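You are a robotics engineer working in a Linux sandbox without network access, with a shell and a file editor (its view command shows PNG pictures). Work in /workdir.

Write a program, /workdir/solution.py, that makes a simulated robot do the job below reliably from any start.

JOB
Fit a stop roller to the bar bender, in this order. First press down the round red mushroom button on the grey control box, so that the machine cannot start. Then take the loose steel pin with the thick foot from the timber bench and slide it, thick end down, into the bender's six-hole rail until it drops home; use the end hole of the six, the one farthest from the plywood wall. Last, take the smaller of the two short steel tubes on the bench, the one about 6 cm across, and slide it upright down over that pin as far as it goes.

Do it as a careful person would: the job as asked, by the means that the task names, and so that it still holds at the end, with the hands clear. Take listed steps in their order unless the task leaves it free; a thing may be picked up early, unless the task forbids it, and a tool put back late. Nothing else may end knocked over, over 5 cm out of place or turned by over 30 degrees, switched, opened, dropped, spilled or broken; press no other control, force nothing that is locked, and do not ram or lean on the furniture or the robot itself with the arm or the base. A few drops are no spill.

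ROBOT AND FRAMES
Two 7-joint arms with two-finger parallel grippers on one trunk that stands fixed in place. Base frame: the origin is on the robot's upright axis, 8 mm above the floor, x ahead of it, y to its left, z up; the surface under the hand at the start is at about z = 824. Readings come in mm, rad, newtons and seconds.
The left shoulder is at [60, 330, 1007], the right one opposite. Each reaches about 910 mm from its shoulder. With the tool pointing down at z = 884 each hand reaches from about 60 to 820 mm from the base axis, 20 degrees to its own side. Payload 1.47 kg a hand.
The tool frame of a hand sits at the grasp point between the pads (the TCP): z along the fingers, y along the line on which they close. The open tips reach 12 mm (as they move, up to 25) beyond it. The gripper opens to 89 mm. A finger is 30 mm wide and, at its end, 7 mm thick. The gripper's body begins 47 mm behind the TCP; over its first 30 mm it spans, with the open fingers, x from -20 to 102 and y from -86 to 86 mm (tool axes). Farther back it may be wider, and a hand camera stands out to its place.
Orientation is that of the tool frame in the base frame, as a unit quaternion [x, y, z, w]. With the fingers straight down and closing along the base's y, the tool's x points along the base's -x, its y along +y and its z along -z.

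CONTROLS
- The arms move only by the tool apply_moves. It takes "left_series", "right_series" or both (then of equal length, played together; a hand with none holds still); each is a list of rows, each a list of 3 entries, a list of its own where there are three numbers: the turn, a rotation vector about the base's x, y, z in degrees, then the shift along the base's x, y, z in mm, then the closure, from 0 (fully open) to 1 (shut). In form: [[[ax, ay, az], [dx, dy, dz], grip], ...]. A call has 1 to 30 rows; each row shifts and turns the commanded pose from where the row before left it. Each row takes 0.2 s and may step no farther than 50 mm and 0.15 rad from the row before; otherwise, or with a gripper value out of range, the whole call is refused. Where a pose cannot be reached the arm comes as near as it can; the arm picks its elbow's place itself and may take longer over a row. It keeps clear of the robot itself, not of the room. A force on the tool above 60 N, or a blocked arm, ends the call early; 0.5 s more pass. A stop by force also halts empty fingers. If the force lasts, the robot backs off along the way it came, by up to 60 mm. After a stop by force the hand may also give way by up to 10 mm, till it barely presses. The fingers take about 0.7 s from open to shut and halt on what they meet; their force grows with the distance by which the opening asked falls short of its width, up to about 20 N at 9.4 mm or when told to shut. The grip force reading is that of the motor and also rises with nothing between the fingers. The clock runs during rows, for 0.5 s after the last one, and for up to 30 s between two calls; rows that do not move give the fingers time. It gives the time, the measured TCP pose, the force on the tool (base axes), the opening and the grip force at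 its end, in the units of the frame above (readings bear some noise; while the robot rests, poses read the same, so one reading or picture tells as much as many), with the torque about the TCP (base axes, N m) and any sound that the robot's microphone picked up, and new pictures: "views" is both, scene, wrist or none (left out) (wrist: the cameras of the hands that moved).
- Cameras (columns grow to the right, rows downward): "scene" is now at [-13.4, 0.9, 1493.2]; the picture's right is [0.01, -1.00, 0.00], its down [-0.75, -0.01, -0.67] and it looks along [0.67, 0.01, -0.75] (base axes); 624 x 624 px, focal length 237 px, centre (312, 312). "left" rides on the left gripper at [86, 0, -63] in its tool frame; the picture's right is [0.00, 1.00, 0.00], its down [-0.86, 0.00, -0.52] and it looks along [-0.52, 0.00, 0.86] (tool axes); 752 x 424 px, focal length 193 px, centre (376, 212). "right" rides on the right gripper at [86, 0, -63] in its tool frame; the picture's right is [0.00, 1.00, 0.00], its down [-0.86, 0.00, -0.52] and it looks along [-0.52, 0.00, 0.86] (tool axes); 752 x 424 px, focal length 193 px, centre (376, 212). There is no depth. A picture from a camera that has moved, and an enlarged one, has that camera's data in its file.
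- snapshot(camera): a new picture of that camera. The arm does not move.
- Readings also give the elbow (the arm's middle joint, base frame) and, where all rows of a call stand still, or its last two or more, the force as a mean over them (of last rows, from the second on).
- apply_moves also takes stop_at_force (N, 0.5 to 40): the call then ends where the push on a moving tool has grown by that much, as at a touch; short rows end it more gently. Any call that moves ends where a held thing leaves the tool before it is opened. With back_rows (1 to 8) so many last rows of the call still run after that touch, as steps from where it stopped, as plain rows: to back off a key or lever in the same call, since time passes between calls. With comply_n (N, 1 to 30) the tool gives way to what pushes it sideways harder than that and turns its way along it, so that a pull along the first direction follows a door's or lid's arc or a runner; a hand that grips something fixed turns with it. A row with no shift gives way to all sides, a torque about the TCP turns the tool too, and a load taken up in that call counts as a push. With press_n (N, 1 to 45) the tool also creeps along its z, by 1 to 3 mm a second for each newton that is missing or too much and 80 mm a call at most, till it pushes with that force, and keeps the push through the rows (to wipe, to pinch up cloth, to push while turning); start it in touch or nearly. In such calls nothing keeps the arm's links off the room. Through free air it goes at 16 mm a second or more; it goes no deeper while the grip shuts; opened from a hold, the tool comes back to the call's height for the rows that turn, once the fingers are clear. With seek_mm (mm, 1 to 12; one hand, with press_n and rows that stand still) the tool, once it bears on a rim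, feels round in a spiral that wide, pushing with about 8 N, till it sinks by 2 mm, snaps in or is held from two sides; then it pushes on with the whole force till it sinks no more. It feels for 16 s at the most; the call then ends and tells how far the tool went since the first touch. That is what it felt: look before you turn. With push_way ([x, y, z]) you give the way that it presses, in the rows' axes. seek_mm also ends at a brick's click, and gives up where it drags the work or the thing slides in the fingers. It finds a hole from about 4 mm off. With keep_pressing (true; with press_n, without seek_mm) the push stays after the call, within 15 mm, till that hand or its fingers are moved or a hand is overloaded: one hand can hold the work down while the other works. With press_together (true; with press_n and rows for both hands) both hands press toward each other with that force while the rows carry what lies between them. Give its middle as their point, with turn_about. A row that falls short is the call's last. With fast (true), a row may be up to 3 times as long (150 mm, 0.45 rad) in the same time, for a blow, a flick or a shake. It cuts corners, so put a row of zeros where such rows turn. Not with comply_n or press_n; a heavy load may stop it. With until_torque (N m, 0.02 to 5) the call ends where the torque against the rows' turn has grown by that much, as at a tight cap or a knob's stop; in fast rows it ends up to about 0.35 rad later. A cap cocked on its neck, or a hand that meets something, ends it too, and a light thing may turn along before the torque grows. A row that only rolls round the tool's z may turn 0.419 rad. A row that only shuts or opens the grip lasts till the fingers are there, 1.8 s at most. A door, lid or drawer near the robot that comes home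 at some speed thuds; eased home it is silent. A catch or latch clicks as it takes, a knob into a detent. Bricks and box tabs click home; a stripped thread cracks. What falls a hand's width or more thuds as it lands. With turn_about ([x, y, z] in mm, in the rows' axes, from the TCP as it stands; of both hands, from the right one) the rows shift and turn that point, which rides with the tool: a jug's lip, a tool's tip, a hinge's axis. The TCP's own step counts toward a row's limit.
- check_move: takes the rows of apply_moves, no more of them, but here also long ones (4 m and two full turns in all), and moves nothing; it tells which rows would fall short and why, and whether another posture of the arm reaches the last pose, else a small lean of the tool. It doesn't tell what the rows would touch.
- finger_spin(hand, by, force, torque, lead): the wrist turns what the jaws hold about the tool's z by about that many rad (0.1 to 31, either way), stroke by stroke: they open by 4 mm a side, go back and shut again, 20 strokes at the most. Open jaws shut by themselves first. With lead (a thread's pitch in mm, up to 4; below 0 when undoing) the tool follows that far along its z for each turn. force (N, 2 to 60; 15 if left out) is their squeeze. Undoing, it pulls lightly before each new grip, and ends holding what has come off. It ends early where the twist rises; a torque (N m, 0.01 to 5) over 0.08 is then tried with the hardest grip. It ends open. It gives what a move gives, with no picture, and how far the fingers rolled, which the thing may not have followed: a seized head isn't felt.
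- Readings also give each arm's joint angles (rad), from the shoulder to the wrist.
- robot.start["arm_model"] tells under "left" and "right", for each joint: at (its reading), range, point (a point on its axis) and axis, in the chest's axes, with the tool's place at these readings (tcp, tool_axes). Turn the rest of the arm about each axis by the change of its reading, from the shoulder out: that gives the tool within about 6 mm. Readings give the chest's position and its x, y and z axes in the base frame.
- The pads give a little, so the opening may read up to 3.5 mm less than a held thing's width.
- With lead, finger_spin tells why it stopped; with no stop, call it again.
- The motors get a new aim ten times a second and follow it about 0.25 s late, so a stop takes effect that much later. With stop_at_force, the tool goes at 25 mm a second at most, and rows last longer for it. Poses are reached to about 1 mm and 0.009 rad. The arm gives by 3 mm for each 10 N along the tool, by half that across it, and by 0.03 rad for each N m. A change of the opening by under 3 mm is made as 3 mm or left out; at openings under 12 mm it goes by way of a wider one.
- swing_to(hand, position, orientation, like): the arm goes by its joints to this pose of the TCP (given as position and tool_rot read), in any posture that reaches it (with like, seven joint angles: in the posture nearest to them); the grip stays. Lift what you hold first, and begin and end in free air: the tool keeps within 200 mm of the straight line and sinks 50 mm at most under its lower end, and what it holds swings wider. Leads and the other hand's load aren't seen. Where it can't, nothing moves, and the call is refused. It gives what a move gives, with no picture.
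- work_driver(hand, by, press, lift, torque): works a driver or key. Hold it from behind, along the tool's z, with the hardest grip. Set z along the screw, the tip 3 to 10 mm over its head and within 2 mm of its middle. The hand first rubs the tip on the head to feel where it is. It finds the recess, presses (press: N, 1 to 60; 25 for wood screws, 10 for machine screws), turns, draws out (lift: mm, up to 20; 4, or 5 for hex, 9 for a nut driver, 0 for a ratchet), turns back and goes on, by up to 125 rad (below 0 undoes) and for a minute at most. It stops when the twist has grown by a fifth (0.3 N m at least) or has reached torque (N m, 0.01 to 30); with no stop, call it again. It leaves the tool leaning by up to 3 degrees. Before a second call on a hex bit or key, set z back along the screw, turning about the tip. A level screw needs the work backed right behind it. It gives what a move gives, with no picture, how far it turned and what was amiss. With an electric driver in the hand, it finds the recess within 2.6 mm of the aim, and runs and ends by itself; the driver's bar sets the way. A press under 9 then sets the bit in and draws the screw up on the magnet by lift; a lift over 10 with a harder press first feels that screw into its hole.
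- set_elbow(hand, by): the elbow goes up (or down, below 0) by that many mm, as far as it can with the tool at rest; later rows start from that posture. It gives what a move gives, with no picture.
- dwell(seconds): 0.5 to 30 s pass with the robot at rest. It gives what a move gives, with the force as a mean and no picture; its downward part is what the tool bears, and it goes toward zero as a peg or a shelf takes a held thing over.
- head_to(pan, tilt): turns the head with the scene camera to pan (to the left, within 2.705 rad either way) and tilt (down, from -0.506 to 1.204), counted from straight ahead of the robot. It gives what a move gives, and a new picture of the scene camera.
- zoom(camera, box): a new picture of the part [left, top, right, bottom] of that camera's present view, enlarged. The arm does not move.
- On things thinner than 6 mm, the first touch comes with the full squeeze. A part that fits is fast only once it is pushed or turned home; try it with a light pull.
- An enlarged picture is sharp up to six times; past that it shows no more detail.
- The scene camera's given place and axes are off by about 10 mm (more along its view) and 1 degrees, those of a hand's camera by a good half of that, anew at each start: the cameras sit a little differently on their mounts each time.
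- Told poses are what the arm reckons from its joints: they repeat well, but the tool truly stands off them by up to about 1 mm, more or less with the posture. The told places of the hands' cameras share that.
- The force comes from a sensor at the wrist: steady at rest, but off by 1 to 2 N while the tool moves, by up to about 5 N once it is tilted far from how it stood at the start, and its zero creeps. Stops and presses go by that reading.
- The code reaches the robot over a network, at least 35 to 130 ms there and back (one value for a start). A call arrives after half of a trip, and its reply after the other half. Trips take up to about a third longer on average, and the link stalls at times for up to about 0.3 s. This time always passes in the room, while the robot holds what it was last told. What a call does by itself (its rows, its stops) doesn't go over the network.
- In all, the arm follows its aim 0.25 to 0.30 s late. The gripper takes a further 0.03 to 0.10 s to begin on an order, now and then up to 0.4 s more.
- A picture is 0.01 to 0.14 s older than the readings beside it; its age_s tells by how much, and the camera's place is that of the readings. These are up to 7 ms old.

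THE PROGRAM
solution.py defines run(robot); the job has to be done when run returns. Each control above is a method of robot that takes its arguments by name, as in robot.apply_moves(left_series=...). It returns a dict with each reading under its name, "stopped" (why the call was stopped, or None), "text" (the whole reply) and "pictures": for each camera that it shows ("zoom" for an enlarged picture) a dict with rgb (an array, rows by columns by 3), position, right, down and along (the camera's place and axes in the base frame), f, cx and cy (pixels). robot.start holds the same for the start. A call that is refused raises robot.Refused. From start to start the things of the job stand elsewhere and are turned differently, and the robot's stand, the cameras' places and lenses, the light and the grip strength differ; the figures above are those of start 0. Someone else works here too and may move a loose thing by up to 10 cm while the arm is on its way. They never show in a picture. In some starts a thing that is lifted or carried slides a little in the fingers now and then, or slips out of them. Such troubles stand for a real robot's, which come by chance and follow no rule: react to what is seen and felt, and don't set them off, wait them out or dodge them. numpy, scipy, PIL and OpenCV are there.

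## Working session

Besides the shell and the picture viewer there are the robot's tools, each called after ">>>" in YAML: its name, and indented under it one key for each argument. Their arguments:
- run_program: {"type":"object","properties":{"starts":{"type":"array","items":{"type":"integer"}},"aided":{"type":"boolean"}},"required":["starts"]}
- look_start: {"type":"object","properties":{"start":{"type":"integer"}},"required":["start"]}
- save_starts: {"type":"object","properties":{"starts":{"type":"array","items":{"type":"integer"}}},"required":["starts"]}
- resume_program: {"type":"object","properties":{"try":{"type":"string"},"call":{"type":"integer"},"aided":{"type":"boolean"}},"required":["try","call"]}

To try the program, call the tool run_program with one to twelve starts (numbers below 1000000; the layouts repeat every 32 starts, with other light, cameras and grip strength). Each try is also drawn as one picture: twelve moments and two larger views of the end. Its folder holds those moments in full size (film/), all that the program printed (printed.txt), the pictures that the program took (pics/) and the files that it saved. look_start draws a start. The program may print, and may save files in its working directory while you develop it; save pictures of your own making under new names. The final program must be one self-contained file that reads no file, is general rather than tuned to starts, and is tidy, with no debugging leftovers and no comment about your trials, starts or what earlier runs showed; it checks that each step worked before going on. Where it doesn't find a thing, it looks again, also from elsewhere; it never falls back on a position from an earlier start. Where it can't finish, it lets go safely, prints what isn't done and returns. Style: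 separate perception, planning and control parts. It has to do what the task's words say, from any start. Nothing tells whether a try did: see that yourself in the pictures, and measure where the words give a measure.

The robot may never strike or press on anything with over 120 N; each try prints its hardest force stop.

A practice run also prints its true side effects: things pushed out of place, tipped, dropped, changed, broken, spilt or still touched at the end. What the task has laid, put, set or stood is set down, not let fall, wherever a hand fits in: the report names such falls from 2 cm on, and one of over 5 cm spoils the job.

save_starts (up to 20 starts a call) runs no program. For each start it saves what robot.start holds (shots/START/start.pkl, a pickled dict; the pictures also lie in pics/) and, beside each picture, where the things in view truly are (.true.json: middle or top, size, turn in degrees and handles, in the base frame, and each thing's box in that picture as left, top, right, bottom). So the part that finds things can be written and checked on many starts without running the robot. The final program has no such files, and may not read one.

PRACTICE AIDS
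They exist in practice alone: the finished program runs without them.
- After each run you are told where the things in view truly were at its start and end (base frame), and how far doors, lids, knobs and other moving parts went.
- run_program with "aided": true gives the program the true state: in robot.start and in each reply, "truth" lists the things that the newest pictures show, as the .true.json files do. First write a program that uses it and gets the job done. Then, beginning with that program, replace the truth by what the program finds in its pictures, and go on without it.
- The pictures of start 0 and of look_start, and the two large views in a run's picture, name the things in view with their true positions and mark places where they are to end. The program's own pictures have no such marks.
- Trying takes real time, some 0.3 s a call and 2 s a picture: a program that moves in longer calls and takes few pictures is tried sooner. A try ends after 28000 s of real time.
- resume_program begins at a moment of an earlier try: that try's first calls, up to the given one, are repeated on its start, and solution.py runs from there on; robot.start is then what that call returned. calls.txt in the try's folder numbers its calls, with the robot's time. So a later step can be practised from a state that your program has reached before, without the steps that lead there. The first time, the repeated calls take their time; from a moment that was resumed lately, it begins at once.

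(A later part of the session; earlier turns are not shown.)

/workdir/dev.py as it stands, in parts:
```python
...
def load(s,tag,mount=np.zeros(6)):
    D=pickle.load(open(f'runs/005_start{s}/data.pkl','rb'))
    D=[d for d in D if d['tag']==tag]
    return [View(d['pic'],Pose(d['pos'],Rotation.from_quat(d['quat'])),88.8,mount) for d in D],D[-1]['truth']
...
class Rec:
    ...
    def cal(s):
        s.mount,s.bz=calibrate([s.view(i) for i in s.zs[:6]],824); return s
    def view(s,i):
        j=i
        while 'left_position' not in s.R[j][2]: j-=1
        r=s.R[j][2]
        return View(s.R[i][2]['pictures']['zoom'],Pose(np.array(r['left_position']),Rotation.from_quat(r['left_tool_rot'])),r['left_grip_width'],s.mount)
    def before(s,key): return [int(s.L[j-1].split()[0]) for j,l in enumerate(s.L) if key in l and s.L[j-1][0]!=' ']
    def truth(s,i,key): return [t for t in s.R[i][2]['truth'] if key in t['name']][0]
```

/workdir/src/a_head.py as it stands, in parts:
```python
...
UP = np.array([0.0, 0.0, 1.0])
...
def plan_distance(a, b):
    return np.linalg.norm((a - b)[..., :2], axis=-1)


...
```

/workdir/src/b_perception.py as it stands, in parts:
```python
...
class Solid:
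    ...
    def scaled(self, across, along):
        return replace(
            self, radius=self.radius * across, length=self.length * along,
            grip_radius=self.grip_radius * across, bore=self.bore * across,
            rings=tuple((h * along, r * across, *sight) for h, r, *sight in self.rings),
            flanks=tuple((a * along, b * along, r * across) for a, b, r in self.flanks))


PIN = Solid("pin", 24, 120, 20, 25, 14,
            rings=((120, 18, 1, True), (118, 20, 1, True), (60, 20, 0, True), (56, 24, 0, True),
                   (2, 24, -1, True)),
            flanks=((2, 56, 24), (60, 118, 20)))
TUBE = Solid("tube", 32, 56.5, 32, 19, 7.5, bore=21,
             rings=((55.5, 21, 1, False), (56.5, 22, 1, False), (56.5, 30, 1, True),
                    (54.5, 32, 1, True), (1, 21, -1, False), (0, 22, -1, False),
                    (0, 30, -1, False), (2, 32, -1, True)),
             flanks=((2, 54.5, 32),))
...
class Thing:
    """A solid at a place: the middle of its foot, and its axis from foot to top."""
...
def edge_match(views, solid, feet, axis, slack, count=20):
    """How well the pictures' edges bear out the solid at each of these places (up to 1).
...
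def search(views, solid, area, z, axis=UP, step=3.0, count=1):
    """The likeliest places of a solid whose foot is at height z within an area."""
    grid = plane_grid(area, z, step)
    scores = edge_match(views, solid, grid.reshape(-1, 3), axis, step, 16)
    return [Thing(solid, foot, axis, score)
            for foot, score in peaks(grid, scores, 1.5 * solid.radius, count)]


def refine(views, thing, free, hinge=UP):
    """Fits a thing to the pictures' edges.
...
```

```bash
cd /workdir && cat src/d_control.py; cat devwrap.py; cat build.sh; cat dev.py; cat lg.sh; cat summ.py
```

```text
# -------------------------------------------------------------------------------- control

class Slipped(Exception):
    """The held thing has left the fingers."""


class Arm:
    """One arm: its readings, its commanded pose and its hand camera."""

    def __init__(self, robot, side):
        self.robot, self.side, self.reading = robot, side, robot.start
        self.shoulder = np.add(robot.start["chest position"],
                               robot.start["arm_model"][side]["point"][0])
        self.aim = self.pose
        self.closure = 0.0
        self.mount = np.zeros(6)

    @property
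    def pose(self):
        return Pose(np.array(self.reading[f"{self.side}_position"], float),
                    Rotation.from_quat(self.reading[f"{self.side}_tool_rot"]))

    @property
    def opening(self):
        return self.reading[f"{self.side}_grip_width"]

    @property
    def force(self):
        return np.array(self.reading[f"{self.side}_ft_force"], float)

    def _play(self, poses, **options):
        """Sends the tool through poses, one row each; tells whether it got to the end."""
        for first in range(0, len(poses), 30):
            rows = []
            for pose in poses[first:first + 30]:
                turn = (pose.rotation * self.aim.rotation.inv()).as_rotvec(degrees=True)
                rows.append([turn.tolist(), (pose.position - self.aim.position).tolist(),
                             self.closure])
                self.aim = pose
            self.reading = self.robot.apply_moves(**{f"{self.side}_series": rows}, **options)
            stopped = self.reading["stopped"]
            if stopped or "out of reach" in self.reading["text"]:
                self.aim = self.pose
            if stopped and "left the tool" in stopped:
                raise Slipped
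            if stopped:
                return False
        return True

    def move(self, *goals, step=45, rest=0):
        """Moves through free air by way of the goals, then rests for some rows."""
        poses = [self.aim]
        for goal in goals:
            poses += path_poses(self.shoulder, poses[-1], goal, step)
        if not self._play(poses[1:] + poses[-1:] * rest):
            raise Trouble(f"the {self.side} arm was held up: {self.reading['stopped']}")

    def settle(self, goal, step=20):
        """Moves to a goal and takes out what error the readings still show."""
        self.move(goal, step=step, rest=3)
        if (np.linalg.norm(self.pose.position - goal.position) > 0.9
                or (self.pose.rotation * goal.rotation.inv()).magnitude() > 0.005):
            self.aim = self.pose
            self.move(goal, step=step, rest=3)

    def work(self, *goals):
        """Goes slowly by way of the goals while in touch with something."""
        poses = [self.aim]
        for goal in goals:
            poses += path_poses(self.shoulder, poses[-1], goal, 1.5, 0.03)
        self._play(poses[1:])

    def feel_down(self, depth, force, step=2):
        """Goes straight down until the push has grown by force; tells whether it met anything."""
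        count = min(int(depth / step) + 1, 30)
        poses = [shifted(self.aim, -depth * (k + 1) / count * UP) for k in range(count)]
        return not self._play(poses, stop_at_force=force)

    def set_fingers(self, opening):
        """The opening that the fingers go to with the next move."""
        self.closure = float(np.clip(1 - opening / 89, 0, 1))

    def move_fingers(self, opening):
        self.set_fingers(opening)
        self._play([self.aim] * 3)

    def look(self):
        """The hand camera's whole view."""
        return self._view([0, 0, 752, 424])

    def look_at(self, point, radius):
        """An enlarged view of a ball of this radius round a point."""
        eye = self.pose.position + self.pose.rotation.apply([86, 0, -63])
        axes = np.array([[0, 1, 0], [-0.856, 0, -0.517], [-0.517, 0, 0.856]])
        local = axes @ self.pose.rotation.inv().apply(point - eye) - self.mount[:3]
        half = np.clip(193 * radius / local[2], 50, 212) * np.array([752 / 424, 1])
        centre = np.clip((376, 212) + 193 * local[:2] / local[2], half, (752, 424) - half)
        return self._view([int(round(edge)) for edge in np.r_[centre - half, centre + half]])

    def _view(self, box):
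        picture = self.robot.zoom(camera=self.side, box=box)["pictures"]["zoom"]
        return View(picture, self.pose, self.opening, self.mount)


SURVEY = (((420, -60, 1130), -170, 5), ((400, 220, 1130), -150, 10), ((600, 400, 1110), -90, 28),
          ((560, 200, 1130), 0, 15), ((450, 20, 1130), 60, 10), ((540, -110, 1130), -70, 28))
SECOND_SURVEY = (((430, -220, 1110), -60, 28), ((640, 60, 1130), -30, 28),
                 ((680, 330, 1110), 0, 28), ((450, 400, 1110), -110, 20), ((380, 40, 1130), -90, 15))
BENCH_AREA = (220, 850, -480, 330)
BOX_AREA = (450, 920, -600, 50)
BENDER_AREA = (330, 1050, 120, 600)
PARKING = {"left": ((400, 160, 1150), -45, 10), "right": ((330, -600, 1180), -40, 0)}


class Job:
    """The steps of the job, each checked before the next begins."""

    def __init__(self, robot):
        self.left, self.right = Arm(robot, "left"), Arm(robot, "right")
        self.site = None
        self.things = {}
        self.measured = set()
        self.held = None
        self.route = []
        self.empty_force = None

    # -- looking round

    def park(self, arm):
        place, heading, lean = PARKING[arm.side]
        arm.move(Pose(np.array(place, float), attitude(heading, lean)))

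    def views_from(self, poses):
        views = []
        for pose in poses:
            self.left.move(pose, rest=2)
            views.append(self.left.look())
        return views

    def tour(self, stations):
        return self.views_from(Pose(np.array(place, float), attitude(heading, lean))
                               for place, heading, lean in stations)

    def survey(self):
        """Looks the workplace over, and again from elsewhere if something is missing."""
        self.park(self.right)
        views, missing = [], None
        for stations in (SURVEY, SECOND_SURVEY):
            views += self.tour(stations)
            try:
                return self.map_site(views)
            except Trouble as trouble:
                missing = trouble
        raise missing

    def map_site(self, views):
        self.left.mount, bench_z = calibrate(views, 824)
        for view in views:
            view.remount(self.left.mount)
        controls = find_controls(views, BOX_AREA, bench_z)
        rail = find_rail(views, BENDER_AREA, bench_z)
        if not controls or not rail:
            raise Trouble("the six-hole rail was not found" if controls
                          else "the mushroom button was not found")
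        hole, rail_way = rail
        self.site = Site(bench_z, *controls, hole.foot, rail_way, find_bars(views, hole))
        for solid in (PIN, TUBE):
            best, = search(views, solid, BENCH_AREA, bench_z, step=4)
            self.things[solid.name] = replace(refine(views, best, "xyrl"), score=best.score)

    def relocate(self, name, near):
        """Finds a loose thing again: first round a place, then all over the bench."""
        solid, site = self.things[name].solid, self.site
        self.rise()
        self.left.set_fingers(89)
        eye = at_height(near, site.bench_z + 300)
        views = self.views_from(
            plan_look(self.left.shoulder, eye + 70 * direction(side), site.fitting_heading)
            for side in (-45, 75, 195))
        best, = search(views, solid, around(near, 170), site.bench_z)
        if best.score < FAR_MATCH:
            views += self.tour(SECOND_SURVEY)
            best, = search(views, solid, BENCH_AREA, site.bench_z, step=4)
        if best.score < FAR_MATCH:
            raise Trouble(f"the {name} was not found")
        self.things[name] = best

    # -- getting about

    def rise(self):
        aim = self.left.aim
        lack = self.site.bench_z + HEADROOM - aim.position[2]
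        if lack > 1:
            self.left.move(shifted(aim, lack * UP), step=30)

    def travel(self, goal):
        """Takes the empty left hand over everything on the bench to a goal."""
        self.rise()
        lack = max(self.site.bench_z + HEADROOM - goal.position[2], 0)
        self.left.move(shifted(goal, lack * UP), goal, rest=2)

    def obstacles(self, name):
        others = [block_of(thing) for other, thing in self.things.items() if other != name]
        return self.site.obstacles() + others

    # -- the button

    def press_button(self):
        arm = self.right
        touch = plan_press(arm.shoulder, self.site.button)
        self.park(self.left)
        arm.set_fingers(0)
        arm.move(shifted(touch, 60 * UP), shifted(touch, 12 * UP), rest=2)
        try:
            self.push_till_latched(touch)
        finally:
            arm.move(shifted(touch, 60 * UP), step=20)
            self.park(arm)

    def push_till_latched(self, touch):
        """Pushes ever harder until a light touch finds that the button has stayed down."""
        arm = self.right
        if not arm.feel_down(28, 3):
            raise Trouble("the button was not felt where it was seen")
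        gave_at_once = "click" in arm.reading["text"]
        released_z = arm.pose.position[2]
        for force, step in ((12, 2), (24, 2), (40, 2), (40, 5)):
            arm.feel_down(12 + force, force, step)
            arm.move(Pose(at_height(touch.position, released_z + 5), touch.rotation), rest=1)
            if arm.feel_down(20, 3) and (gave_at_once or released_z - arm.pose.position[2] > 5):
                return
        raise Trouble("the button did not stay down")

    # -- taking and carrying

    def grasp(self, name):
        """Takes hold of a standing thing; tells whether it was still there to be taken."""
        arm, thing = self.left, self.things[name]
        grasp = plan_grasp(arm.shoulder, self.site, thing, self.obstacles(name))
        drop = HOVER + thing.solid.grip_depth
        arm.set_fingers(passing_opening(thing.solid))
        self.travel(shifted(grasp, drop * UP))
        above = arm.look_at(thing.top, 60)
        seen = confirm(above, thing)
        if not seen:
            return False
        arm.settle(shifted(grasp, seen.top - thing.top + drop * UP))
        if arm.feel_down(drop, 6, 5):
            return False
        beside = arm.look_at(seen.top - 20 * UP, 62)
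        if not confirm(beside, seen, 5):
            return False
        seen = refine([above, beside], seen, "xyz" if name in self.measured else "xyrl")
        self.things[name] = seen
        self.empty_force = arm.force
        arm.move_fingers(0)
        if abs(arm.opening - 2 * seen.solid.grip_radius) > 5:
            arm.move_fingers(passing_opening(seen.solid))
            return False
        self.measured.add(name)
        self.held, self.route = (seen, arm.pose), []
        return True

    def held_thing(self):
        thing, tool = self.held
        return thing.carried(tool, self.left.pose)

    def note_grip(self):
        """Notes how the thing now sits in the fingers; tells whether it was seen there."""
        arm, thing = self.left, self.held_thing()
        if arm.opening < 1.5 * thing.solid.grip_radius:
            raise Slipped
        seen = track_in_hand(arm.look_at(thing.top - 25 * thing.axis, 62), thing)
        if seen:
            self.held = seen, arm.pose
        return bool(seen)

    def grip_is_sound(self):
        """Whether the thing hangs free, upright and deep in the fingers."""
        seen = self.note_grip()
        arm, thing = self.left, self.held_thing()
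        slide = thing.solid.grip_depth - (thing.top - arm.pose.position) @ thing.axis
        borne = (self.empty_force - arm.force)[2]
        return seen and slide < 10 and thing.axis[2] > 0.995 and borne > 0.55 * thing.solid.weight

    def haul(self, *goals, step):
        """Moves the held thing by way of the goals, and notes its route."""
        thing, tool = self.held
        self.left.move(*goals, step=step, rest=1)
        self.route += [(thing.carried(tool, goal).foot, tool_heading(goal)) for goal in goals]

    def pose_over(self, point, gap):
        """The pose that holds the thing upright with its foot this far over a point."""
        thing, tool = self.held
        return pose_to_stand(tool, thing, point + gap * UP, self.site.fitting_heading)

    def carry(self, mouth):
        """Brings the held thing to just above its seat's mouth; gives up if the grip fails."""
        arm, thing = self.left, self.held_thing()
        lifted, edge = plan_crossing(arm.shoulder, self.site, arm.pose, thing,
                                     self.obstacles(thing.solid.name))
        self.haul(lifted, step=8)
        if not self.grip_is_sound():
            return False
        step_up = max(self.site.hole[2] + CARRY_GAP - self.held_thing().foot[2], 0)
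        self.haul(edge, step=30)
        if not self.grip_is_sound():
            return False
        self.haul(shifted(edge, step_up * UP), step=8)
        if not self.grip_is_sound():
            return False
        over = self.pose_over(mouth, CARRY_GAP)
        back = unit(at_height(edge.position - over.position, 0))
        self.haul(shifted(over, 90 * back), over, step=35)
        return True

    def set_down(self):
        """Stands the held thing on what lies under it, and lets go."""
        arm, thing = self.left, self.held_thing()
        if thing.axis[2] < 0.999:
            arm.move(pose_to_stand(arm.pose, thing, thing.foot + UP, tool_heading(arm.pose)), step=8)
        arm.feel_down(max(thing.foot[2] - self.site.bench_z, 0) + 8, 4)
        self.let_go()

    def put_back(self):
        """Takes the held thing back along the way it came, and stands it on the bench."""
        thing, tool = self.held
        self.left.move(*(pose_to_stand(tool, thing, foot, heading)
                         for foot, heading in reversed(self.route)), step=20)
        self.set_down()

    def thread(self, mouth):
        """Starts the held thing into its seat."""
        arm = self.left
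        first, *others = plan_threading(self.pose_over(mouth, 0), mouth, self.held[0].solid)
        arm.settle(shifted(first, 10 * UP), step=8)
        arm.feel_down(15, 3, 1.2)
        felt = (arm.aim.position - first.position)[2] * UP
        arm.work(*(shifted(pose, felt) for pose in others))

    def lower(self, mouth, travel):
        """Slides the held thing down from its seat's mouth until it rests at the bottom."""
        arm = self.left

        def depth():
            return mouth[2] - self.held_thing().foot[2]

        for amend in ((0, 0, 0), (0, 0, 0), (2, 0, 0), (0, 2, 0), (-2, 0, 0), (0, -2, 0)):
            self.note_grip()
            self.thread(mouth + amend)
            for force in (9, 12, 20):
                arm.feel_down(travel - depth() + 16, force, 4)
                self.note_grip()
                if depth() > travel - 4:
                    return
            arm.move(shifted(arm.aim, (depth() + CARRY_GAP) * UP), step=6, rest=1)
        raise Trouble(f"the {self.held[0].solid.name} would not slide down under a firm push")

    def let_go(self):
        thing = self.things[self.held[0].solid.name] = self.held_thing()
        self.held = None
        self.left.move_fingers(passing_opening(thing.solid) - 4)
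        self.left.move(shifted(self.left.aim, (HOVER + thing.solid.grip_depth) * UP), step=20, rest=2)

    # -- the two fits

    def measure(self, thing, free):
        """Measures a thing on the rail from two sides, with the hand turned as for fitting."""
        rotation = attitude(self.site.fitting_heading, USUAL_LEAN)
        place = at_height(thing.top, self.site.hole[2] + 125)
        views = []
        for aside in (-60, 0):
            goal = Pose(place + rotation.apply([0, aside, 0]), rotation)
            if plan_distance(self.left.aim.position, place) > 80:
                self.travel(goal)
            else:
                self.left.move(goal, rest=2)
            views.append(self.left.look_at(thing.top, 55))
        return refine(views, thing, free)

    def bring(self, name, mouth, travel):
        """Fetches a thing and seats it, going after it again if it is moved or slips."""
        for _ in range(7):
            try:
                if self.things[name].score > FAR_MATCH and self.grasp(name):
                    if self.carry(mouth):
                        self.lower(mouth, travel)
                        return self.let_go()
                    print(f"The {name} slid in the fingers; taking it afresh.")
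                    self.set_down()
                near = self.things[name].middle
            except Slipped:
                print(f"The {name} slipped out of the fingers; looking for it.")
                near, self.held = self.left.pose.position, None
            self.relocate(name, near)
        raise Trouble(f"the {name} could not be brought to the rail")

    def fit_pin(self):
        hole = self.measure(Thing(HOLE, self.site.hole, UP), "xyzr")
        if hole.score < CLOSE_MATCH:
            raise Trouble("the end hole was not seen from close by")
        self.site.hole = hole.foot
        self.bring("pin", hole.foot, 50)
        pin = self.things["pin"] = self.measure(replace(self.things["pin"], axis=UP), "xyz")
        depth = hole.foot[2] - pin.foot[2]
        if pin.score < CLOSE_MATCH or plan_distance(pin.foot, hole.foot) > 5 or depth < 44:
            raise Trouble("the pin does not sit at the bottom of the end hole")
        print(f"The pin stands {depth:.0f} mm deep in the end hole.")

    def fit_tube(self):
        pin = self.things["pin"]
        self.bring("tube", pin.top, 62)
        tube = self.measure(replace(self.things["tube"], axis=UP), "xyz")
        depth = pin.top[2] - tube.foot[2]
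        if tube.score < CLOSE_MATCH or plan_distance(tube.foot, pin.foot) > 5 or depth < 55:
            raise Trouble("the tube does not sit all the way down on the pin")
        print(f"The tube sits {depth:.0f} mm down over the pin.")

    def withdraw(self):
        if self.held:
            self.put_back()
        if self.site:
            self.rise()
        self.park(self.left)


def run(robot):
    job = Job(robot)
    steps = [("look the workplace over", job.survey), ("press the stop button", job.press_button),
             ("fit the pin", job.fit_pin), ("fit the tube", job.fit_tube)]
    try:
        while steps:
            steps[0][1]()
            steps.pop(0)
    except (Trouble, robot.Refused) as trouble:
        print(f"Not done: {', '.join(name for name, _ in steps)} ({trouble}).")
    job.withdraw()

# ---- development wrapper
import pickle, sys, time
np.set_printoptions(precision=1, suppress=True)
_log=open('log.txt','w'); _rec=[]; _T={}
def LOG(*a): print(*a,file=_log,flush=True)
def _fmt(x):
    if isinstance(x,Thing): return f"<{x.solid.name} foot{x.foot} top{x.top} ax{np.round(x.axis*100).astype(int)} D{2*x.solid.radius:.1f} s{x.score:.2f}>"
    if isinstance(x,Pose): return f"<pose {x.position} h{tool_heading(x):.0f} l{np.degrees(np.arcsin(x.rotation.apply([1,0,0])[2])):.0f}>"
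    if isinstance(x,(list,tuple)): return ' '.join(_fmt(k) for k in x[:3])
    return str(x)
def _truth(): return ' '.join(f"{n.split()[-1]}{_T[n]['centre']}t{_T[n]['tilt']}" for n in ('spare stop pin','small roller bush') if n in _T)
def _wrap(f,name):
    def g(*a,**k):
        r=f(*a,**k); LOG('  =',name,_fmt(r)); return r
    return g
for _n in 'calibrate find_controls find_rail confirm track_in_hand plan_grasp plan_crossing plan_press find_loose'.split():
    if _n in globals(): globals()[_n]=_wrap(globals()[_n],_n)
for _n in 'measure grasp carry lower let_go press_button relocate'.split(): setattr(Job,_n,_wrap(getattr(Job,_n),_n))
class _Proxy:
    def __init__(s,r): s.r=r; s.start=r.start; s.Refused=r.Refused; _rec.append(('start',{},r.start))
    def __getattr__(s,n):
        def call(**k):
            r=getattr(s.r,n)(**k); _rec.append((n,k,r))
            for t in r.get('truth') or []: _T[t['name']]=t
            if n=='zoom': LOG(len(_rec)-1,'zoom',_truth()); return r
            h='right' if 'right_series' in k else 'left'
            extra=[l[:170] for l in r['text'].split('\n') if not l.startswith(('left_','right_','chest','head','clock','truth')) and 'joints allow' not in l]
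            extra=[l.replace('the force on the tool changed by as much as was asked; the commanded pose now lies on the row\'s line, as far along as the tool got','touch') for l in extra]
            LOG(len(_rec)-1,r['clock'],h[0],{a:b for a,b in k.items() if 'series' not in a} or '',r[h+'_position'],'F',r[h+'_ft_force'],'w',r[h+'_grip_width'],*extra)
            return r
        return call
_run=run
def run(robot):
    try: _run(_Proxy(robot))
    finally: pickle.dump(_rec,open('rec.pkl','wb'))
cat src/a_*.py src/b_*.py src/c_*.py src/d_*.py "$@" > solution.py; python3 -m py_compile solution.py
import pickle,glob,numpy as np
exec(''.join(open(f).read() for f in sorted(glob.glob('src/[ab]_*.py'))))
def load(s,tag,mount=np.zeros(6)):
    D=pickle.load(open(f'runs/005_start{s}/data.pkl','rb'))
    D=[d for d in D if d['tag']==tag]
    return [View(d['pic'],Pose(d['pos'],Rotation.from_quat(d['quat'])),88.8,mount) for d in D],D[-1]['truth']
S=(1,2,3,4,5,6,7,8,10,11,12,14)
np.set_printoptions(precision=1,suppress=True)
class Rec:
    def __init__(s,d):
        s.R=pickle.load(open(f'runs/{d}/rec.pkl','rb')); s.L=open(f'runs/{d}/log.txt').read().split('\n')
        s.zs=[i for i,(n,k,r) in enumerate(s.R) if n=='zoom']; s.mount=np.zeros(6)
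    def cal(s):
        s.mount,s.bz=calibrate([s.view(i) for i in s.zs[:6]],824); return s
    def view(s,i):
        j=i
        while 'left_position' not in s.R[j][2]: j-=1
        r=s.R[j][2]
        return View(s.R[i][2]['pictures']['zoom'],Pose(np.array(r['left_position']),Rotation.from_quat(r['left_tool_rot'])),r['left_grip_width'],s.mount)
    def before(s,key): return [int(s.L[j-1].split()[0]) for j,l in enumerate(s.L) if key in l and s.L[j-1][0]!=' ']
    def truth(s,i,key): return [t for t in s.R[i][2]['truth'] if key in t['name']][0]
sed "s/'push_way': \[0, 0, -1\],\?//; s/the left tool went since the first touch//; s/stopped in row//; s/(left hand)//; s/stop_at_force/sf/; s/stops so far.* N//" runs/$1/log.txt | cut -c1-${2:-170}
import sys,glob,re
for d in sorted(glob.glob(f'runs/{sys.argv[1]}_start*'),key=lambda d:int(d.split('start')[1])):
    L=open(d+'/log.txt').read()
    print(d.split('_')[1],'threads',L.count("{'stop_at_force': 9}"),'push12/20',len(re.findall(r" l \{'stop_at_force': 12",L)),L.count("{'stop_at_force': 20}"),'graspF',L.count('grasp False'),'carryF',L.count('carry False'),'left',L.count('left the tool'),'lost',L.count('track_in_hand None'),'|',' '.join(l for l in open(d+'/printed.txt').read().split('\n') if 'slid in' not in l).replace('The pin stands','P').replace('mm deep in the end hole.','').replace('The tube sits','T').replace('mm down over the pin.','')[-250:])
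```

```bash
cd /workdir && sh lg.sh 019_start40 170 | sed -n 1,140p
```

```text
1 6.6 r  [327.7, -553.7, 1187.5] F [-0.1, 0.0, -0.1] w 88.7
2 8.2 r  [330.2, -600.5, 1180.0] F [0.0, 0.2, 0.6] w 88.7
3 11.2 l  [419.6, -59.7, 1130.2] F [0.1, 0.1, 0.1] w 88.7
4 zoom pin[505.0, 86.0, 889.0]t0 bush[434.0, -12.0, 856.0]t0
5 14.2 l  [399.5, 220.5, 1130.8] F [0.0, -0.2, 0.0] w 88.7
6 zoom pin[505.0, 86.0, 889.0]t0 bush[434.0, -12.0, 856.0]t0
7 17.9 l  [599.8, 400.4, 1110.4] F [0.1, -0.3, 0.1] w 88.7
8 zoom pin[505.0, 86.0, 889.0]t0 bush[434.0, -12.0, 856.0]t0
9 22.4 l  [560.4, 200.6, 1130.6] F [0.2, 0.0, 0.0] w 88.7
10 zoom pin[505.0, 86.0, 889.0]t0 bush[434.0, -12.0, 856.0]t0
11 25.8 l  [450.4, 20.2, 1129.7] F [0.1, 0.1, 0.0] w 88.7
12 zoom pin[505.0, 86.0, 889.0]t0 bush[434.0, -12.0, 856.0]t0
13 31.7 l  [540.5, -110.1, 1130.0] F [0.1, 0.0, -0.2] w 88.7
14 zoom pin[505.0, 86.0, 889.0]t0 bush[434.0, -12.0, 856.0]t0
  = calibrate [  4.9  -3.1 -13.2  -0.   -0.    0. ] 830.25
  = find_controls [ 719.6 -199.3  951.2] [-0.2  1.   0. ]
  = find_rail <hole foot[475.7 429.7 848.1] top[475.7 429.7 848.1] ax[  0   0 100] D50.0 s0.71> [1.  0.1 0. ]
  = plan_press <pose [ 723.4 -198.5  978.7] h11 l20>
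15 47.2 l  [399.5, 160.7, 1149.9] F [0.1, -0.1, 0.1] w 88.7
16 52.0 r  [723.1, -198.9, 990.3] F [-0.3, -0.2, 0.9] w 0.0
17 54.7 r {'sf': 3} [723.5, -198.6, 977.4] F [-0.5, -0.2, 1.7] w 0.0  10 (right hand): touch
18 57.7 r {'sf': 12} [724.1, -198.3, 969.5] F [-0.7, -0.3, 1.9] w 0.0 heard: click  12 (right hand): touch
19 58.8 r  [722.9, -198.3, 981.9] F [-0.3, -0.2, 0.8] w 0.0
20 61.3 r {'sf': 3} [722.8, -198.1, 969.3] F [-0.1, -0.2, 1.4] w 0.0  10 (right hand): touch
21 63.0 r  [723.3, -199.5, 1038.8] F [-0.3, 0.0, 0.7] w 0.0
22 67.0 r  [330.4, -601.1, 1180.1] F [0.4, 0.1, -0.1] w 0.0
  = press_button None
23 70.4 l  [512.6, 477.5, 972.6] F [0.2, -0.1, -0.3] w 88.7
24 zoom pin[505.0, 86.0, 889.0]t0 bush[434.0, -12.0, 856.0]t0
25 72.0 l  [475.6, 430.9, 972.8] F [0.2, 0.0, -0.4] w 88.7
26 zoom pin[505.0, 86.0, 889.0]t0 bush[434.0, -12.0, 856.0]t0
  = measure <hole foot[475.9 428.7 848.7] top[475.9 428.7 848.7] ax[  0   0 100] D49.3 s0.64>
  = plan_grasp <pose [504.2  86.3 924.9] h-38 l25>
27 73.3 l  [475.3, 430.2, 1004.8] F [0.4, -0.1, -0.4] w 62.9
28 76.6 l  [504.2, 86.9, 1000.3] F [0.2, 0.0, -0.2] w 62.9
29 zoom pin[505.0, 86.0, 889.0]t0 bush[434.0, -12.0, 856.0]t0
  = confirm <pin foot[504.4  86.2 830.2] top[504.4  86.2 949.9] ax[  0   0 100] D47.1 s0.43>
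30 78.3 l  [504.2, 86.9, 1000.3] F [0.3, 0.0, -0.3] w 62.9
31 82.1 l {'sf': 6} [503.7, 86.8, 924.2] F [0.1, -0.1, -0.1] w 62.9
32 zoom pin[505.0, 86.0, 889.0]t0 bush[434.0, -12.0, 856.0]t0
  = confirm <pin foot[504.7  85.9 830.2] top[504.7  85.9 949.9] ax[  0   0 100] D47.1 s0.46>
33 84.6 l  [503.9, 86.5, 924.7] F [-0.5, 0.4, 0.3] w 39.7
  = grasp True
  = plan_crossing <pose [503.9  86.5 941.7] h-38 l25> <pose [499.3 214.9 941.7] h-38 l25>
34 86.9 l  [503.6, 87.1, 941.7] F [0.3, 0.0, -14.0] w 39.7
35 zoom pin[505.0, 86.0, 906.0]t2 bush[434.0, -12.0, 856.0]t0
  = track_in_hand <pin foot[505.3  85.9 847.1] top[502.2  88.  965.5] ax[ -3   2 100] D48.2 s0.40>
36 89.5 l  [498.6, 215.2, 941.6] F [-0.1, -0.3, -14.0] w 39.7
37 zoom pin[500.0, 215.0, 906.0]t2 bush[434.0, -12.0, 856.0]t0
  = track_in_hand <pin foot[500.6 213.9 847. ] top[497.5 216.3 965.4] ax[ -3   2 100] D48.2 s0.40>
38 91.8 l  [498.8, 214.9, 960.2] F [0.1, -0.3, -14.3] w 39.7
39 zoom pin[500.0, 214.0, 924.0]t2 bush[434.0, -12.0, 856.0]t0
  = track_in_hand <pin foot[500.3 213.6 865.4] top[497.4 215.9 983.8] ax[ -2   2 100] D48.2 s0.38>
40 95.9 l  [477.0, 428.5, 960.3] F [0.1, -0.2, -14.1] w 39.7
  = carry True
41 zoom pin[478.0, 429.0, 924.0]t0 bush[434.0, -12.0, 856.0]t0
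  = track_in_hand <pin foot[476.9 429.  866.6] top[476.8 428.8 985.1] ax[  0   0 100] D48.2 s0.46>
42 99.1 l  [482.6, 437.5, 950.6] F [0.3, -0.4, -14.0] w 39.7
43 102.1 l {'sf': 3} [483.2, 437.7, 940.6] F [0.7, -1.2, -12.4] w 39.7  12 : touch
44 107.8 l  [475.2, 428.4, 936.7] F [0.1, 0.0, -14.1] w 39.7
45 111.2 l {'sf': 9} [474.8, 428.4, 893.0] F [-0.4, -0.1, -12.3] w 39.7  14 : touch
46 zoom pin[475.0, 429.0, 857.0]t0 bush[434.0, -12.0, 856.0]t0
  = track_in_hand <pin foot[469.2 432.9 812.2] top[484.4 420.7 929. ] ax[ 13 -10  99] D48.2 s0.39>
47 113.1 l {'sf': 12} [474.7, 428.6, 893.0] F [-0.1, -0.6, -12.6] w 39.7  3 : touch
48 zoom pin[475.0, 429.0, 857.0]t0 bush[434.0, -12.0, 856.0]t0
  = track_in_hand <pin foot[469.2 433.1 812.1] top[484.3 420.9 928.9] ax[ 13 -10  99] D48.2 s0.42>
49 115.2 l {'sf': 20} [475.1, 428.2, 893.1] F [0.0, -0.3, -12.7] w 39.7  4 : touch
50 zoom pin[476.0, 429.0, 857.0]t0 bush[434.0, -12.0, 856.0]t0
  = track_in_hand <pin foot[469.8 432.7 812.6] top[485.  420.6 929.5] ax[ 13 -10  99] D48.2 s0.40>
51 119.1 l  [475.0, 428.2, 945.3] F [0.2, -0.1, -14.0] w 39.7
52 zoom pin[476.0, 428.0, 909.0]t1 bush[434.0, -12.0, 856.0]t0
  = track_in_hand <pin foot[475.2 428.3 851.2] top[474.8 428.6 969.6] ax[  0   0 100] D48.2 s0.51>
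53 121.5 l  [483.0, 436.5, 951.2] F [0.0, -0.1, -14.0] w 39.7
54 124.4 l {'sf': 3} [483.5, 437.4, 940.2] F [0.0, 0.6, -14.0] w 39.7  11 : touch
55 130.0 l  [475.2, 428.2, 936.6] F [0.3, 0.4, -13.7] w 39.7
56 133.3 l {'sf': 9} [474.9, 428.4, 894.0] F [-0.5, -0.2, -12.2] w 39.7  13 : touch
57 zoom pin[475.0, 429.0, 857.0]t0 bush[434.0, -12.0, 856.0]t0
  = track_in_hand <pin foot[468.9 432.7 813. ] top[485.5 420.6 929.7] ax[ 14 -10  98] D48.2 s0.38>
58 135.2 l {'sf': 12} [475.6, 427.8, 894.0] F [0.0, -0.1, -13.3] w 39.7  3 : touch
59 zoom pin[476.0, 428.0, 857.0]t0 bush[434.0, -12.0, 856.0]t0
  = track_in_hand <pin foot[469.4 432.  813.7] top[486.  419.9 930.4] ax[ 14 -10  98] D48.2 s0.40>
60 137.2 l {'sf': 20} [475.7, 428.2, 894.0] F [0.0, -0.6, -12.9] w 39.7  4 : touch
61 zoom pin[476.0, 429.0, 857.0]t1 bush[434.0, -12.0, 856.0]t0
  = track_in_hand <pin foot[469.3 432.4 813.8] top[485.9 420.5 930.4] ax[ 14 -10  98] D48.2 s0.39>
62 141.1 l  [475.4, 428.2, 944.5] F [0.1, -0.5, -14.2] w 39.7
63 zoom pin[476.0, 428.0, 907.0]t0 bush[434.0, -12.0, 856.0]t0
  = track_in_hand <pin foot[474.6 427.7 849.4] top[475.  428.9 967.8] ax[  0   1 100] D48.2 s0.49>
64 143.6 l  [485.3, 437.1, 951.4] F [0.0, -0.3, -14.0] w 39.7
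65 145.0 l  [485.0, 437.5, 952.6] F [0.0, -0.4, -14.1] w 39.7
66 147.6 l {'sf': 3} [485.5, 437.2, 943.7] F [-0.4, -0.5, -12.2] w 39.7  10 : touch
67 153.2 l  [477.9, 428.3, 939.3] F [0.0, 0.0, -13.9] w 39.7
68 156.8 l {'sf': 9} [477.8, 427.9, 895.2] F [-0.9, 0.5, -12.0] w 39.7  15 : touch
69 zoom pin[478.0, 429.0, 857.0]t1 bush[434.0, -12.0, 856.0]t0
  = track_in_hand <pin foot[434.6 463.2 802.2] top[474.2 431.6 909.2] ax[ 33 -27  90] D48.2 s0.37>
  = lower None
70 159.8 l  [478.8, 428.1, 893.6] F [0.2, -0.3, 0.0] w 60.5
71 161.9 l  [478.5, 427.9, 969.2] F [0.0, 0.1, -0.1] w 60.5
  = let_go None
72 163.5 l  [471.8, 510.6, 972.6] F [0.0, -0.1, 0.1] w 60.5
73 zoom pin[477.0, 429.0, 857.0]t0 bush[434.0, -12.0, 856.0]t0
74 165.0 l  [435.3, 463.8, 972.3] F [0.2, -0.2, 0.1] w 60.5
75 zoom pin[477.0, 429.0, 857.0]t0 bush[434.0, -12.0, 856.0]t0
  = measure <pin foot[433.1 467.2 803.2] top[433.1 467.2 921.6] ax[  0   0 100] D48.2 s0.07>
76 166.4 l  [434.8, 463.4, 1004.5] F [0.4, -0.1, -0.3] w 60.5
77 169.1 l  [400.4, 160.1, 1149.0] F [-0.1, -0.1, -0.2] w 60.5
```

```bash
cd /workdir && cat ly.py; cat trk.py; cat exp3.py; cat ed.py; ls runs | tail -30
```

```text
from dev import *
import time
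def lying(views,solid,area,z,step=4):
    out=[]
    for h in range(0,180 if solid.bore else 360,12):
        out+=search(views,solid,area,z+solid.radius,direction(h),step,3)
    out.sort(key=lambda t:-t.score)
    keep=[]
    for t in out:
        if all(plan_distance(t.middle,k.middle)>30 or t.axis@k.axis<0.8 for k in keep): keep.append(t)
    return keep[:5]
for d,ii,S_,key in (('019_start15',(42,44,46),PIN,'spare'),('006_start14',None,TUBE.scaled(60/64,59/56.5),'small')):
    r=Rec(d).cal(); ii=ii or r.zs[-8:-5]
    vs=[r.view(i) for i in ii]; T=r.truth(ii[0],key); print(T['centre'],T['tilt'])
    t0=time.time()
    for z in (r.bz,r.bz-48):
        for t in lying(vs,S_,around(T['centre'],170),z):
            f=refine(vs,t,'xya'); print(z,t.middle,round(heading_of(t.axis)),round(t.score,2),f.middle,round(heading_of(f.axis)),round(f.score,2))
    print(time.time()-t0)
from dev import *
import time
def tilt(t,v): 
    return np.degrees(np.arcsin(np.cross(UP,t.axis)@v.tool.rotation.apply([0,1,0])))
r=Rec('016_start8'); r.mount=np.array([-1.34606,  1.03999, -1.85447,  0.00687,  0.00308, -0.0063 ])
for i in r.zs:
    v=r.view(i); S_=TUBE.scaled(60.2/64,56/56.5); t0=time.time()
    t=track_in_hand(v,Thing(S_,v.tool.position+(19-S_.length)*UP,UP)); print(i,t.foot,t.middle,round(tilt(t,v),1),round(t.score,2),time.time()-t0)
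for s in (14,1,9):
    r=Rec(f'007_start{s}').cal()
    for key,name in (('<pin','pin'),('<tube','bush')):
        for i in r.before('track_in_hand '+key):
            T=r.truth(i,'spare' if name=='pin' else 'small'); v=r.view(i)
            S_=PIN if name=='pin' else TUBE.scaled(T['size'][0]/64,T['size'][2]/56.5)
            t=track_in_hand(v,Thing(S_,v.tool.position+(S_.grip_depth-S_.length)*UP,UP))
            print(s,i,name,t and (t.middle-T['centre'],round(tilt(t,v),1),round(t.score,2)),T['tilt'])

def run(robot):
    robot.start.setdefault('arm_model',{s:{'point':[[60,330*g,0]]} for s,g in (('left',1),('right',-1))})
    robot=_Proxy(robot)
    def go(rows,**k):
        r=robot.apply_moves(left_series=rows,**k); print(r['clock'],r['left_position'],r['left_ft_force'],r['left_grip_width'],(r['stopped'] or '')[:60])
    go([[[0,0,-2],[0,20,0],1]]*6,stop_at_force=3)
    go([[[0,0,8],[0,1,0],1]]*6,stop_at_force=3)
    go([[[0,0,-8],[0,1,0],1]]*6,stop_at_force=3)
    go([[[0,0,0],[0,0,-2],1]]*12,stop_at_force=4)
    go([[[0,0,0],[0,0,2],1]]*1+[[[0,0,0],[0,0,0],1]]*2)
    go([[[0,0,0],[-1,1,0],1]]*3+[[[0,0,0],[-1,1,0],0.3]]*15,stop_at_force=8)
def sub(f,*pairs):
    f='src/'+{'a':'a_head','b':'b_perception','c':'c_planning','d':'d_control'}[f]+'.py' if len(f)==1 else f
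    s=open(f).read()
    for a,b in zip(pairs[::2],pairs[1::2]):
        if isinstance(a,tuple):
            i=s.index(a[0]); j=s.index(a[1],i+1) if a[1] else len(s); s=s[:i]+b+s[j:]
        else:
            assert s.count(a)==1,(s.count(a),a); s=s.replace(a,b)
    open(f,'w').write(s)
007_start14
007_start4
007_start5
007_start6
007_start7
007_start8
007_start9
008_start14
009_start14
010_start14
011_start14
013_start14
014_start8
015_start14
016_start8
017_start8
018_start8
019_start13
019_start15
019_start2
019_start3
019_start33
019_start34
019_start35
019_start36
019_start37
019_start38
019_start40
019_start46
020_start15
```

View /workdir/start0/pics/000_scene.png

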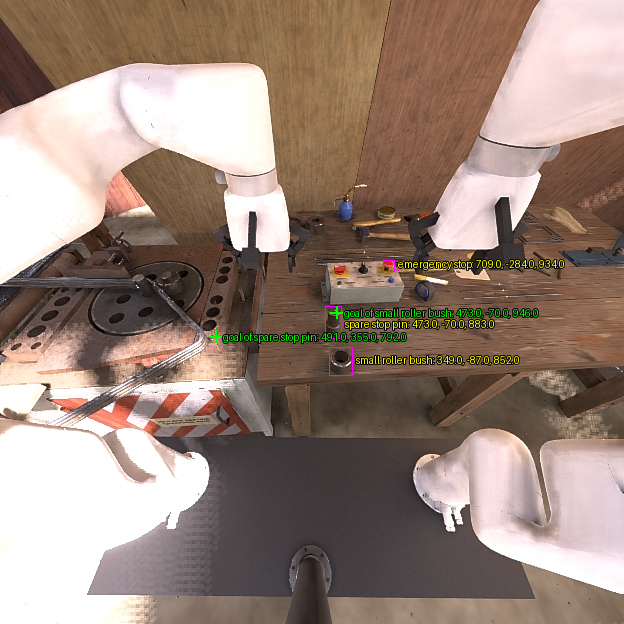

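```bash
cd /workdir && ls runs/019_start15 runs/019_start15/film; ls shots; python3 - <<'E'
import json,glob
for s in range(16):
    fs=glob.glob(f'shots/{s}/pics/*scene*.true.json')
    if not fs: continue
    T=json.load(open(fs[0]))
    T=T if isinstance(T,list) else T.get('things',T)
    print(s,[(t['name'][:9],[int(v) for v in (t.get('centre') or t.get('top'))[:2]],int(t['size'][0])) for t in T if any(k in t['name'] for k in ('bush','spare'))])
print([t['name'] for t in T])
E
```

```text
runs/019_start15:
calls.txt
film
film.png
log.txt
pics
printed.txt
rec.pkl
solution.py

runs/019_start15/film:
00_0s.png
01_14s.png
02_22s.png
03_45s.png
04_53s.png
05_67s.png
06_73s.png
07_87s.png
08_94s.png
09_106s.png
10_114s.png
11_123s.png
0
1
10
104
11
110
12
13
14
15
2
3
32
33
34
35
36
37
38
39
4
40
41
46
5
6
64
65
66
67
68
7
72
78
8
9
0 [('spare sto', [473, -70], 48), ('small rol', [349, -87], 64)]
1 [('spare sto', [578, -18], 48), ('small rol', [536, -178], 63)]
2 [('spare sto', [376, 98], 48), ('small rol', [488, -189], 62)]
3 [('spare sto', [388, 105], 48), ('small rol', [556, -136], 63)]
4 [('spare sto', [658, -7], 48), ('small rol', [426, -148], 69)]
5 [('spare sto', [679, 10], 48), ('small rol', [442, -113], 66)]
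6 [('spare sto', [639, -28], 48), ('small rol', [456, -198], 66)]
7 [('spare sto', [356, 141], 48), ('small rol', [424, -210], 64)]
8 [('spare sto', [505, 86], 48), ('small rol', [434, -12], 61)]
9 [('spare sto', [589, 5], 48), ('small rol', [437, -60], 68)]
10 [('spare sto', [367, 166], 48), ('small rol', [462, -28], 62)]
11 [('spare sto', [659, 147], 48), ('small rol', [621, 32], 62)]
12 [('spare sto', [372, -33], 48), ('small rol', [483, -235], 66)]
13 [('spare sto', [551, -59], 48), ('small rol', [426, -100], 67)]
14 [('spare sto', [508, 145], 48), ('small rol', [423, -207], 60)]
15 [('spare sto', [559, -64], 48), ('small rol', [362, -67], 63)]
['emergency stop', 'spare stop pin', 'first pin rail hole', 'small roller bush']
```

```bash
cd /workdir && cat >> src/b_perception.py <<'E'


def find_on_seat(views, solid, mouth, travel):
    """The solid where it stands in or on its seat, however deep, or None if it is not there."""
    feet = mouth - np.arange(-3, travel + 6, 1.5)[:, None] * UP
    best = edge_match(views, solid, feet, UP, 2.0, 40).argmax()
    seen = refine(views, Thing(solid, feet[best], UP), "xyz")
    return seen if seen.score > CLOSE_MATCH and plan_distance(seen.foot, mouth) < 5 else None
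E
cat > seat.py <<'E'
from dev import *
import re,sys
CLOSE_MATCH=0
def vec(l,key): return np.array(re.search(key+r'\[([^\]]*)\]',l).group(1).split(),float)
def sh(t,m): return 'None' if not t else f"d{m[2]-t.foot[2]:.1f}/o{plan_distance(t.foot,m):.1f}/s{t.score:.2f}"
def find_on_seat(views, solid, mouth, travel):
    feet = mouth - np.arange(-3, travel + 6, 1.5)[:, None] * UP
    best = edge_match(views, solid, feet, UP, 2.0, 40).argmax()
    return refine(views, Thing(solid, feet[best], UP), "xyz")
for s in (40,2,3,13,33,34,35,36,37,38,46):
    r=Rec(f'019_start{s}').cal(); L=r.L
    hole=vec([l for l in L if 'measure <hole' in l][0],'foot')
    mp=[l for l in L if 'measure <pin' in l]; 
    after=[int(L[j+1].split()[0]) for j,l in enumerate(L) if "l {'stop_at_force': 9}" in l]
    ih=r.before('measure <hole')[0]; ip=r.before('measure <pin')[0]
    out=[f'{s} PIN empty',sh(find_on_seat([r.view(ih-2),r.view(ih)],PIN,hole,50),hole),'hand']+[sh(find_on_seat([r.view(i)],PIN,hole,50),hole) for i in after if i<ip]+['free',sh(find_on_seat([r.view(ip-2),r.view(ip)],PIN,hole,50),hole)]
    if s!=40:
        top=vec(mp[0],'top'); T=r.truth(r.zs[0],'small'); S_=TUBE.scaled(T['size'][0]/64,T['size'][2]/56.5)
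        out+=['| TUBE bare',sh(find_on_seat([r.view(ip-2),r.view(ip)],S_,top,62),top),'hand']+[sh(find_on_seat([r.view(i)],S_,top,62),top) for i in after if i>ip][:2]
        for it in r.before('measure <tube'): out+=['free',sh(find_on_seat([r.view(it-2),r.view(it)],S_,top,62),top)]
    print(*out)
E
python3 seat.py
```

```text
40 PIN empty d59.3/o0.3/s0.12 hand d51.9/o1.4/s0.38 d51.6/o1.1/s0.37 d52.6/o1.1/s0.31 free d50.2/o0.7/s0.43
2 PIN empty d56.3/o1.0/s0.11 hand d48.8/o0.7/s0.41 d48.8/o0.1/s0.41 free d49.0/o0.8/s0.45 | TUBE bare d63.2/o4.6/s0.13 hand d61.5/o0.4/s0.35 free d62.0/o0.5/s0.44
3 PIN empty d60.4/o0.3/s0.11 hand d50.0/o0.6/s0.42 free d50.6/o0.6/s0.45 | TUBE bare d68.8/o3.5/s0.12 hand d62.3/o0.6/s0.46 free d62.2/o0.2/s0.56
13 PIN empty d61.3/o4.8/s0.11 hand d47.0/o1.1/s0.38 free d49.8/o0.9/s0.45 | TUBE bare d69.8/o1.2/s0.12 hand d65.0/o1.2/s0.49 free d62.2/o0.2/s0.54
33 PIN empty d56.6/o0.9/s0.11 hand d49.9/o1.0/s0.40 free d50.3/o1.3/s0.39 | TUBE bare d66.4/o2.3/s0.08 hand d60.8/o0.7/s0.47 free d60.9/o0.8/s0.54
34 PIN empty d57.0/o0.6/s0.14 hand d50.2/o0.5/s0.34 free d49.8/o1.6/s0.44 | TUBE bare d62.9/o2.1/s0.15 hand d62.5/o1.0/s0.43 free d61.7/o1.0/s0.53
35 PIN empty d52.6/o1.3/s0.12 hand d49.1/o1.1/s0.47 free d49.4/o0.5/s0.50 | TUBE bare d66.5/o5.1/s0.14 hand d61.8/o0.6/s0.52 free d62.1/o0.4/s0.62
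36 PIN empty d57.1/o0.7/s0.13 hand d50.5/o1.0/s0.44 free d50.2/o1.2/s0.47 | TUBE bare d58.4/o2.2/s0.08 hand d62.6/o0.4/s0.41 free d62.4/o0.2/s0.53
37 PIN empty d57.1/o0.7/s0.15 hand d48.3/o1.0/s0.42 free d50.5/o1.0/s0.47 | TUBE bare d57.0/o2.9/s0.10 hand d61.6/o1.4/s0.39 free d62.0/o1.2/s0.55
38 PIN empty d59.5/o0.4/s0.16 hand d51.1/o1.4/s0.31 free d50.2/o1.3/s0.32 | TUBE bare d67.2/o3.2/s0.10 hand d60.7/o0.8/s0.44 free d60.5/o0.7/s0.49
46 PIN empty d59.1/o0.4/s0.14 hand d49.5/o1.2/s0.41 free d49.3/o1.3/s0.49 | TUBE bare d63.5/o3.7/s0.18 hand d0.6/o1.7/s0.53 d0.8/o0.8/s0.53
```

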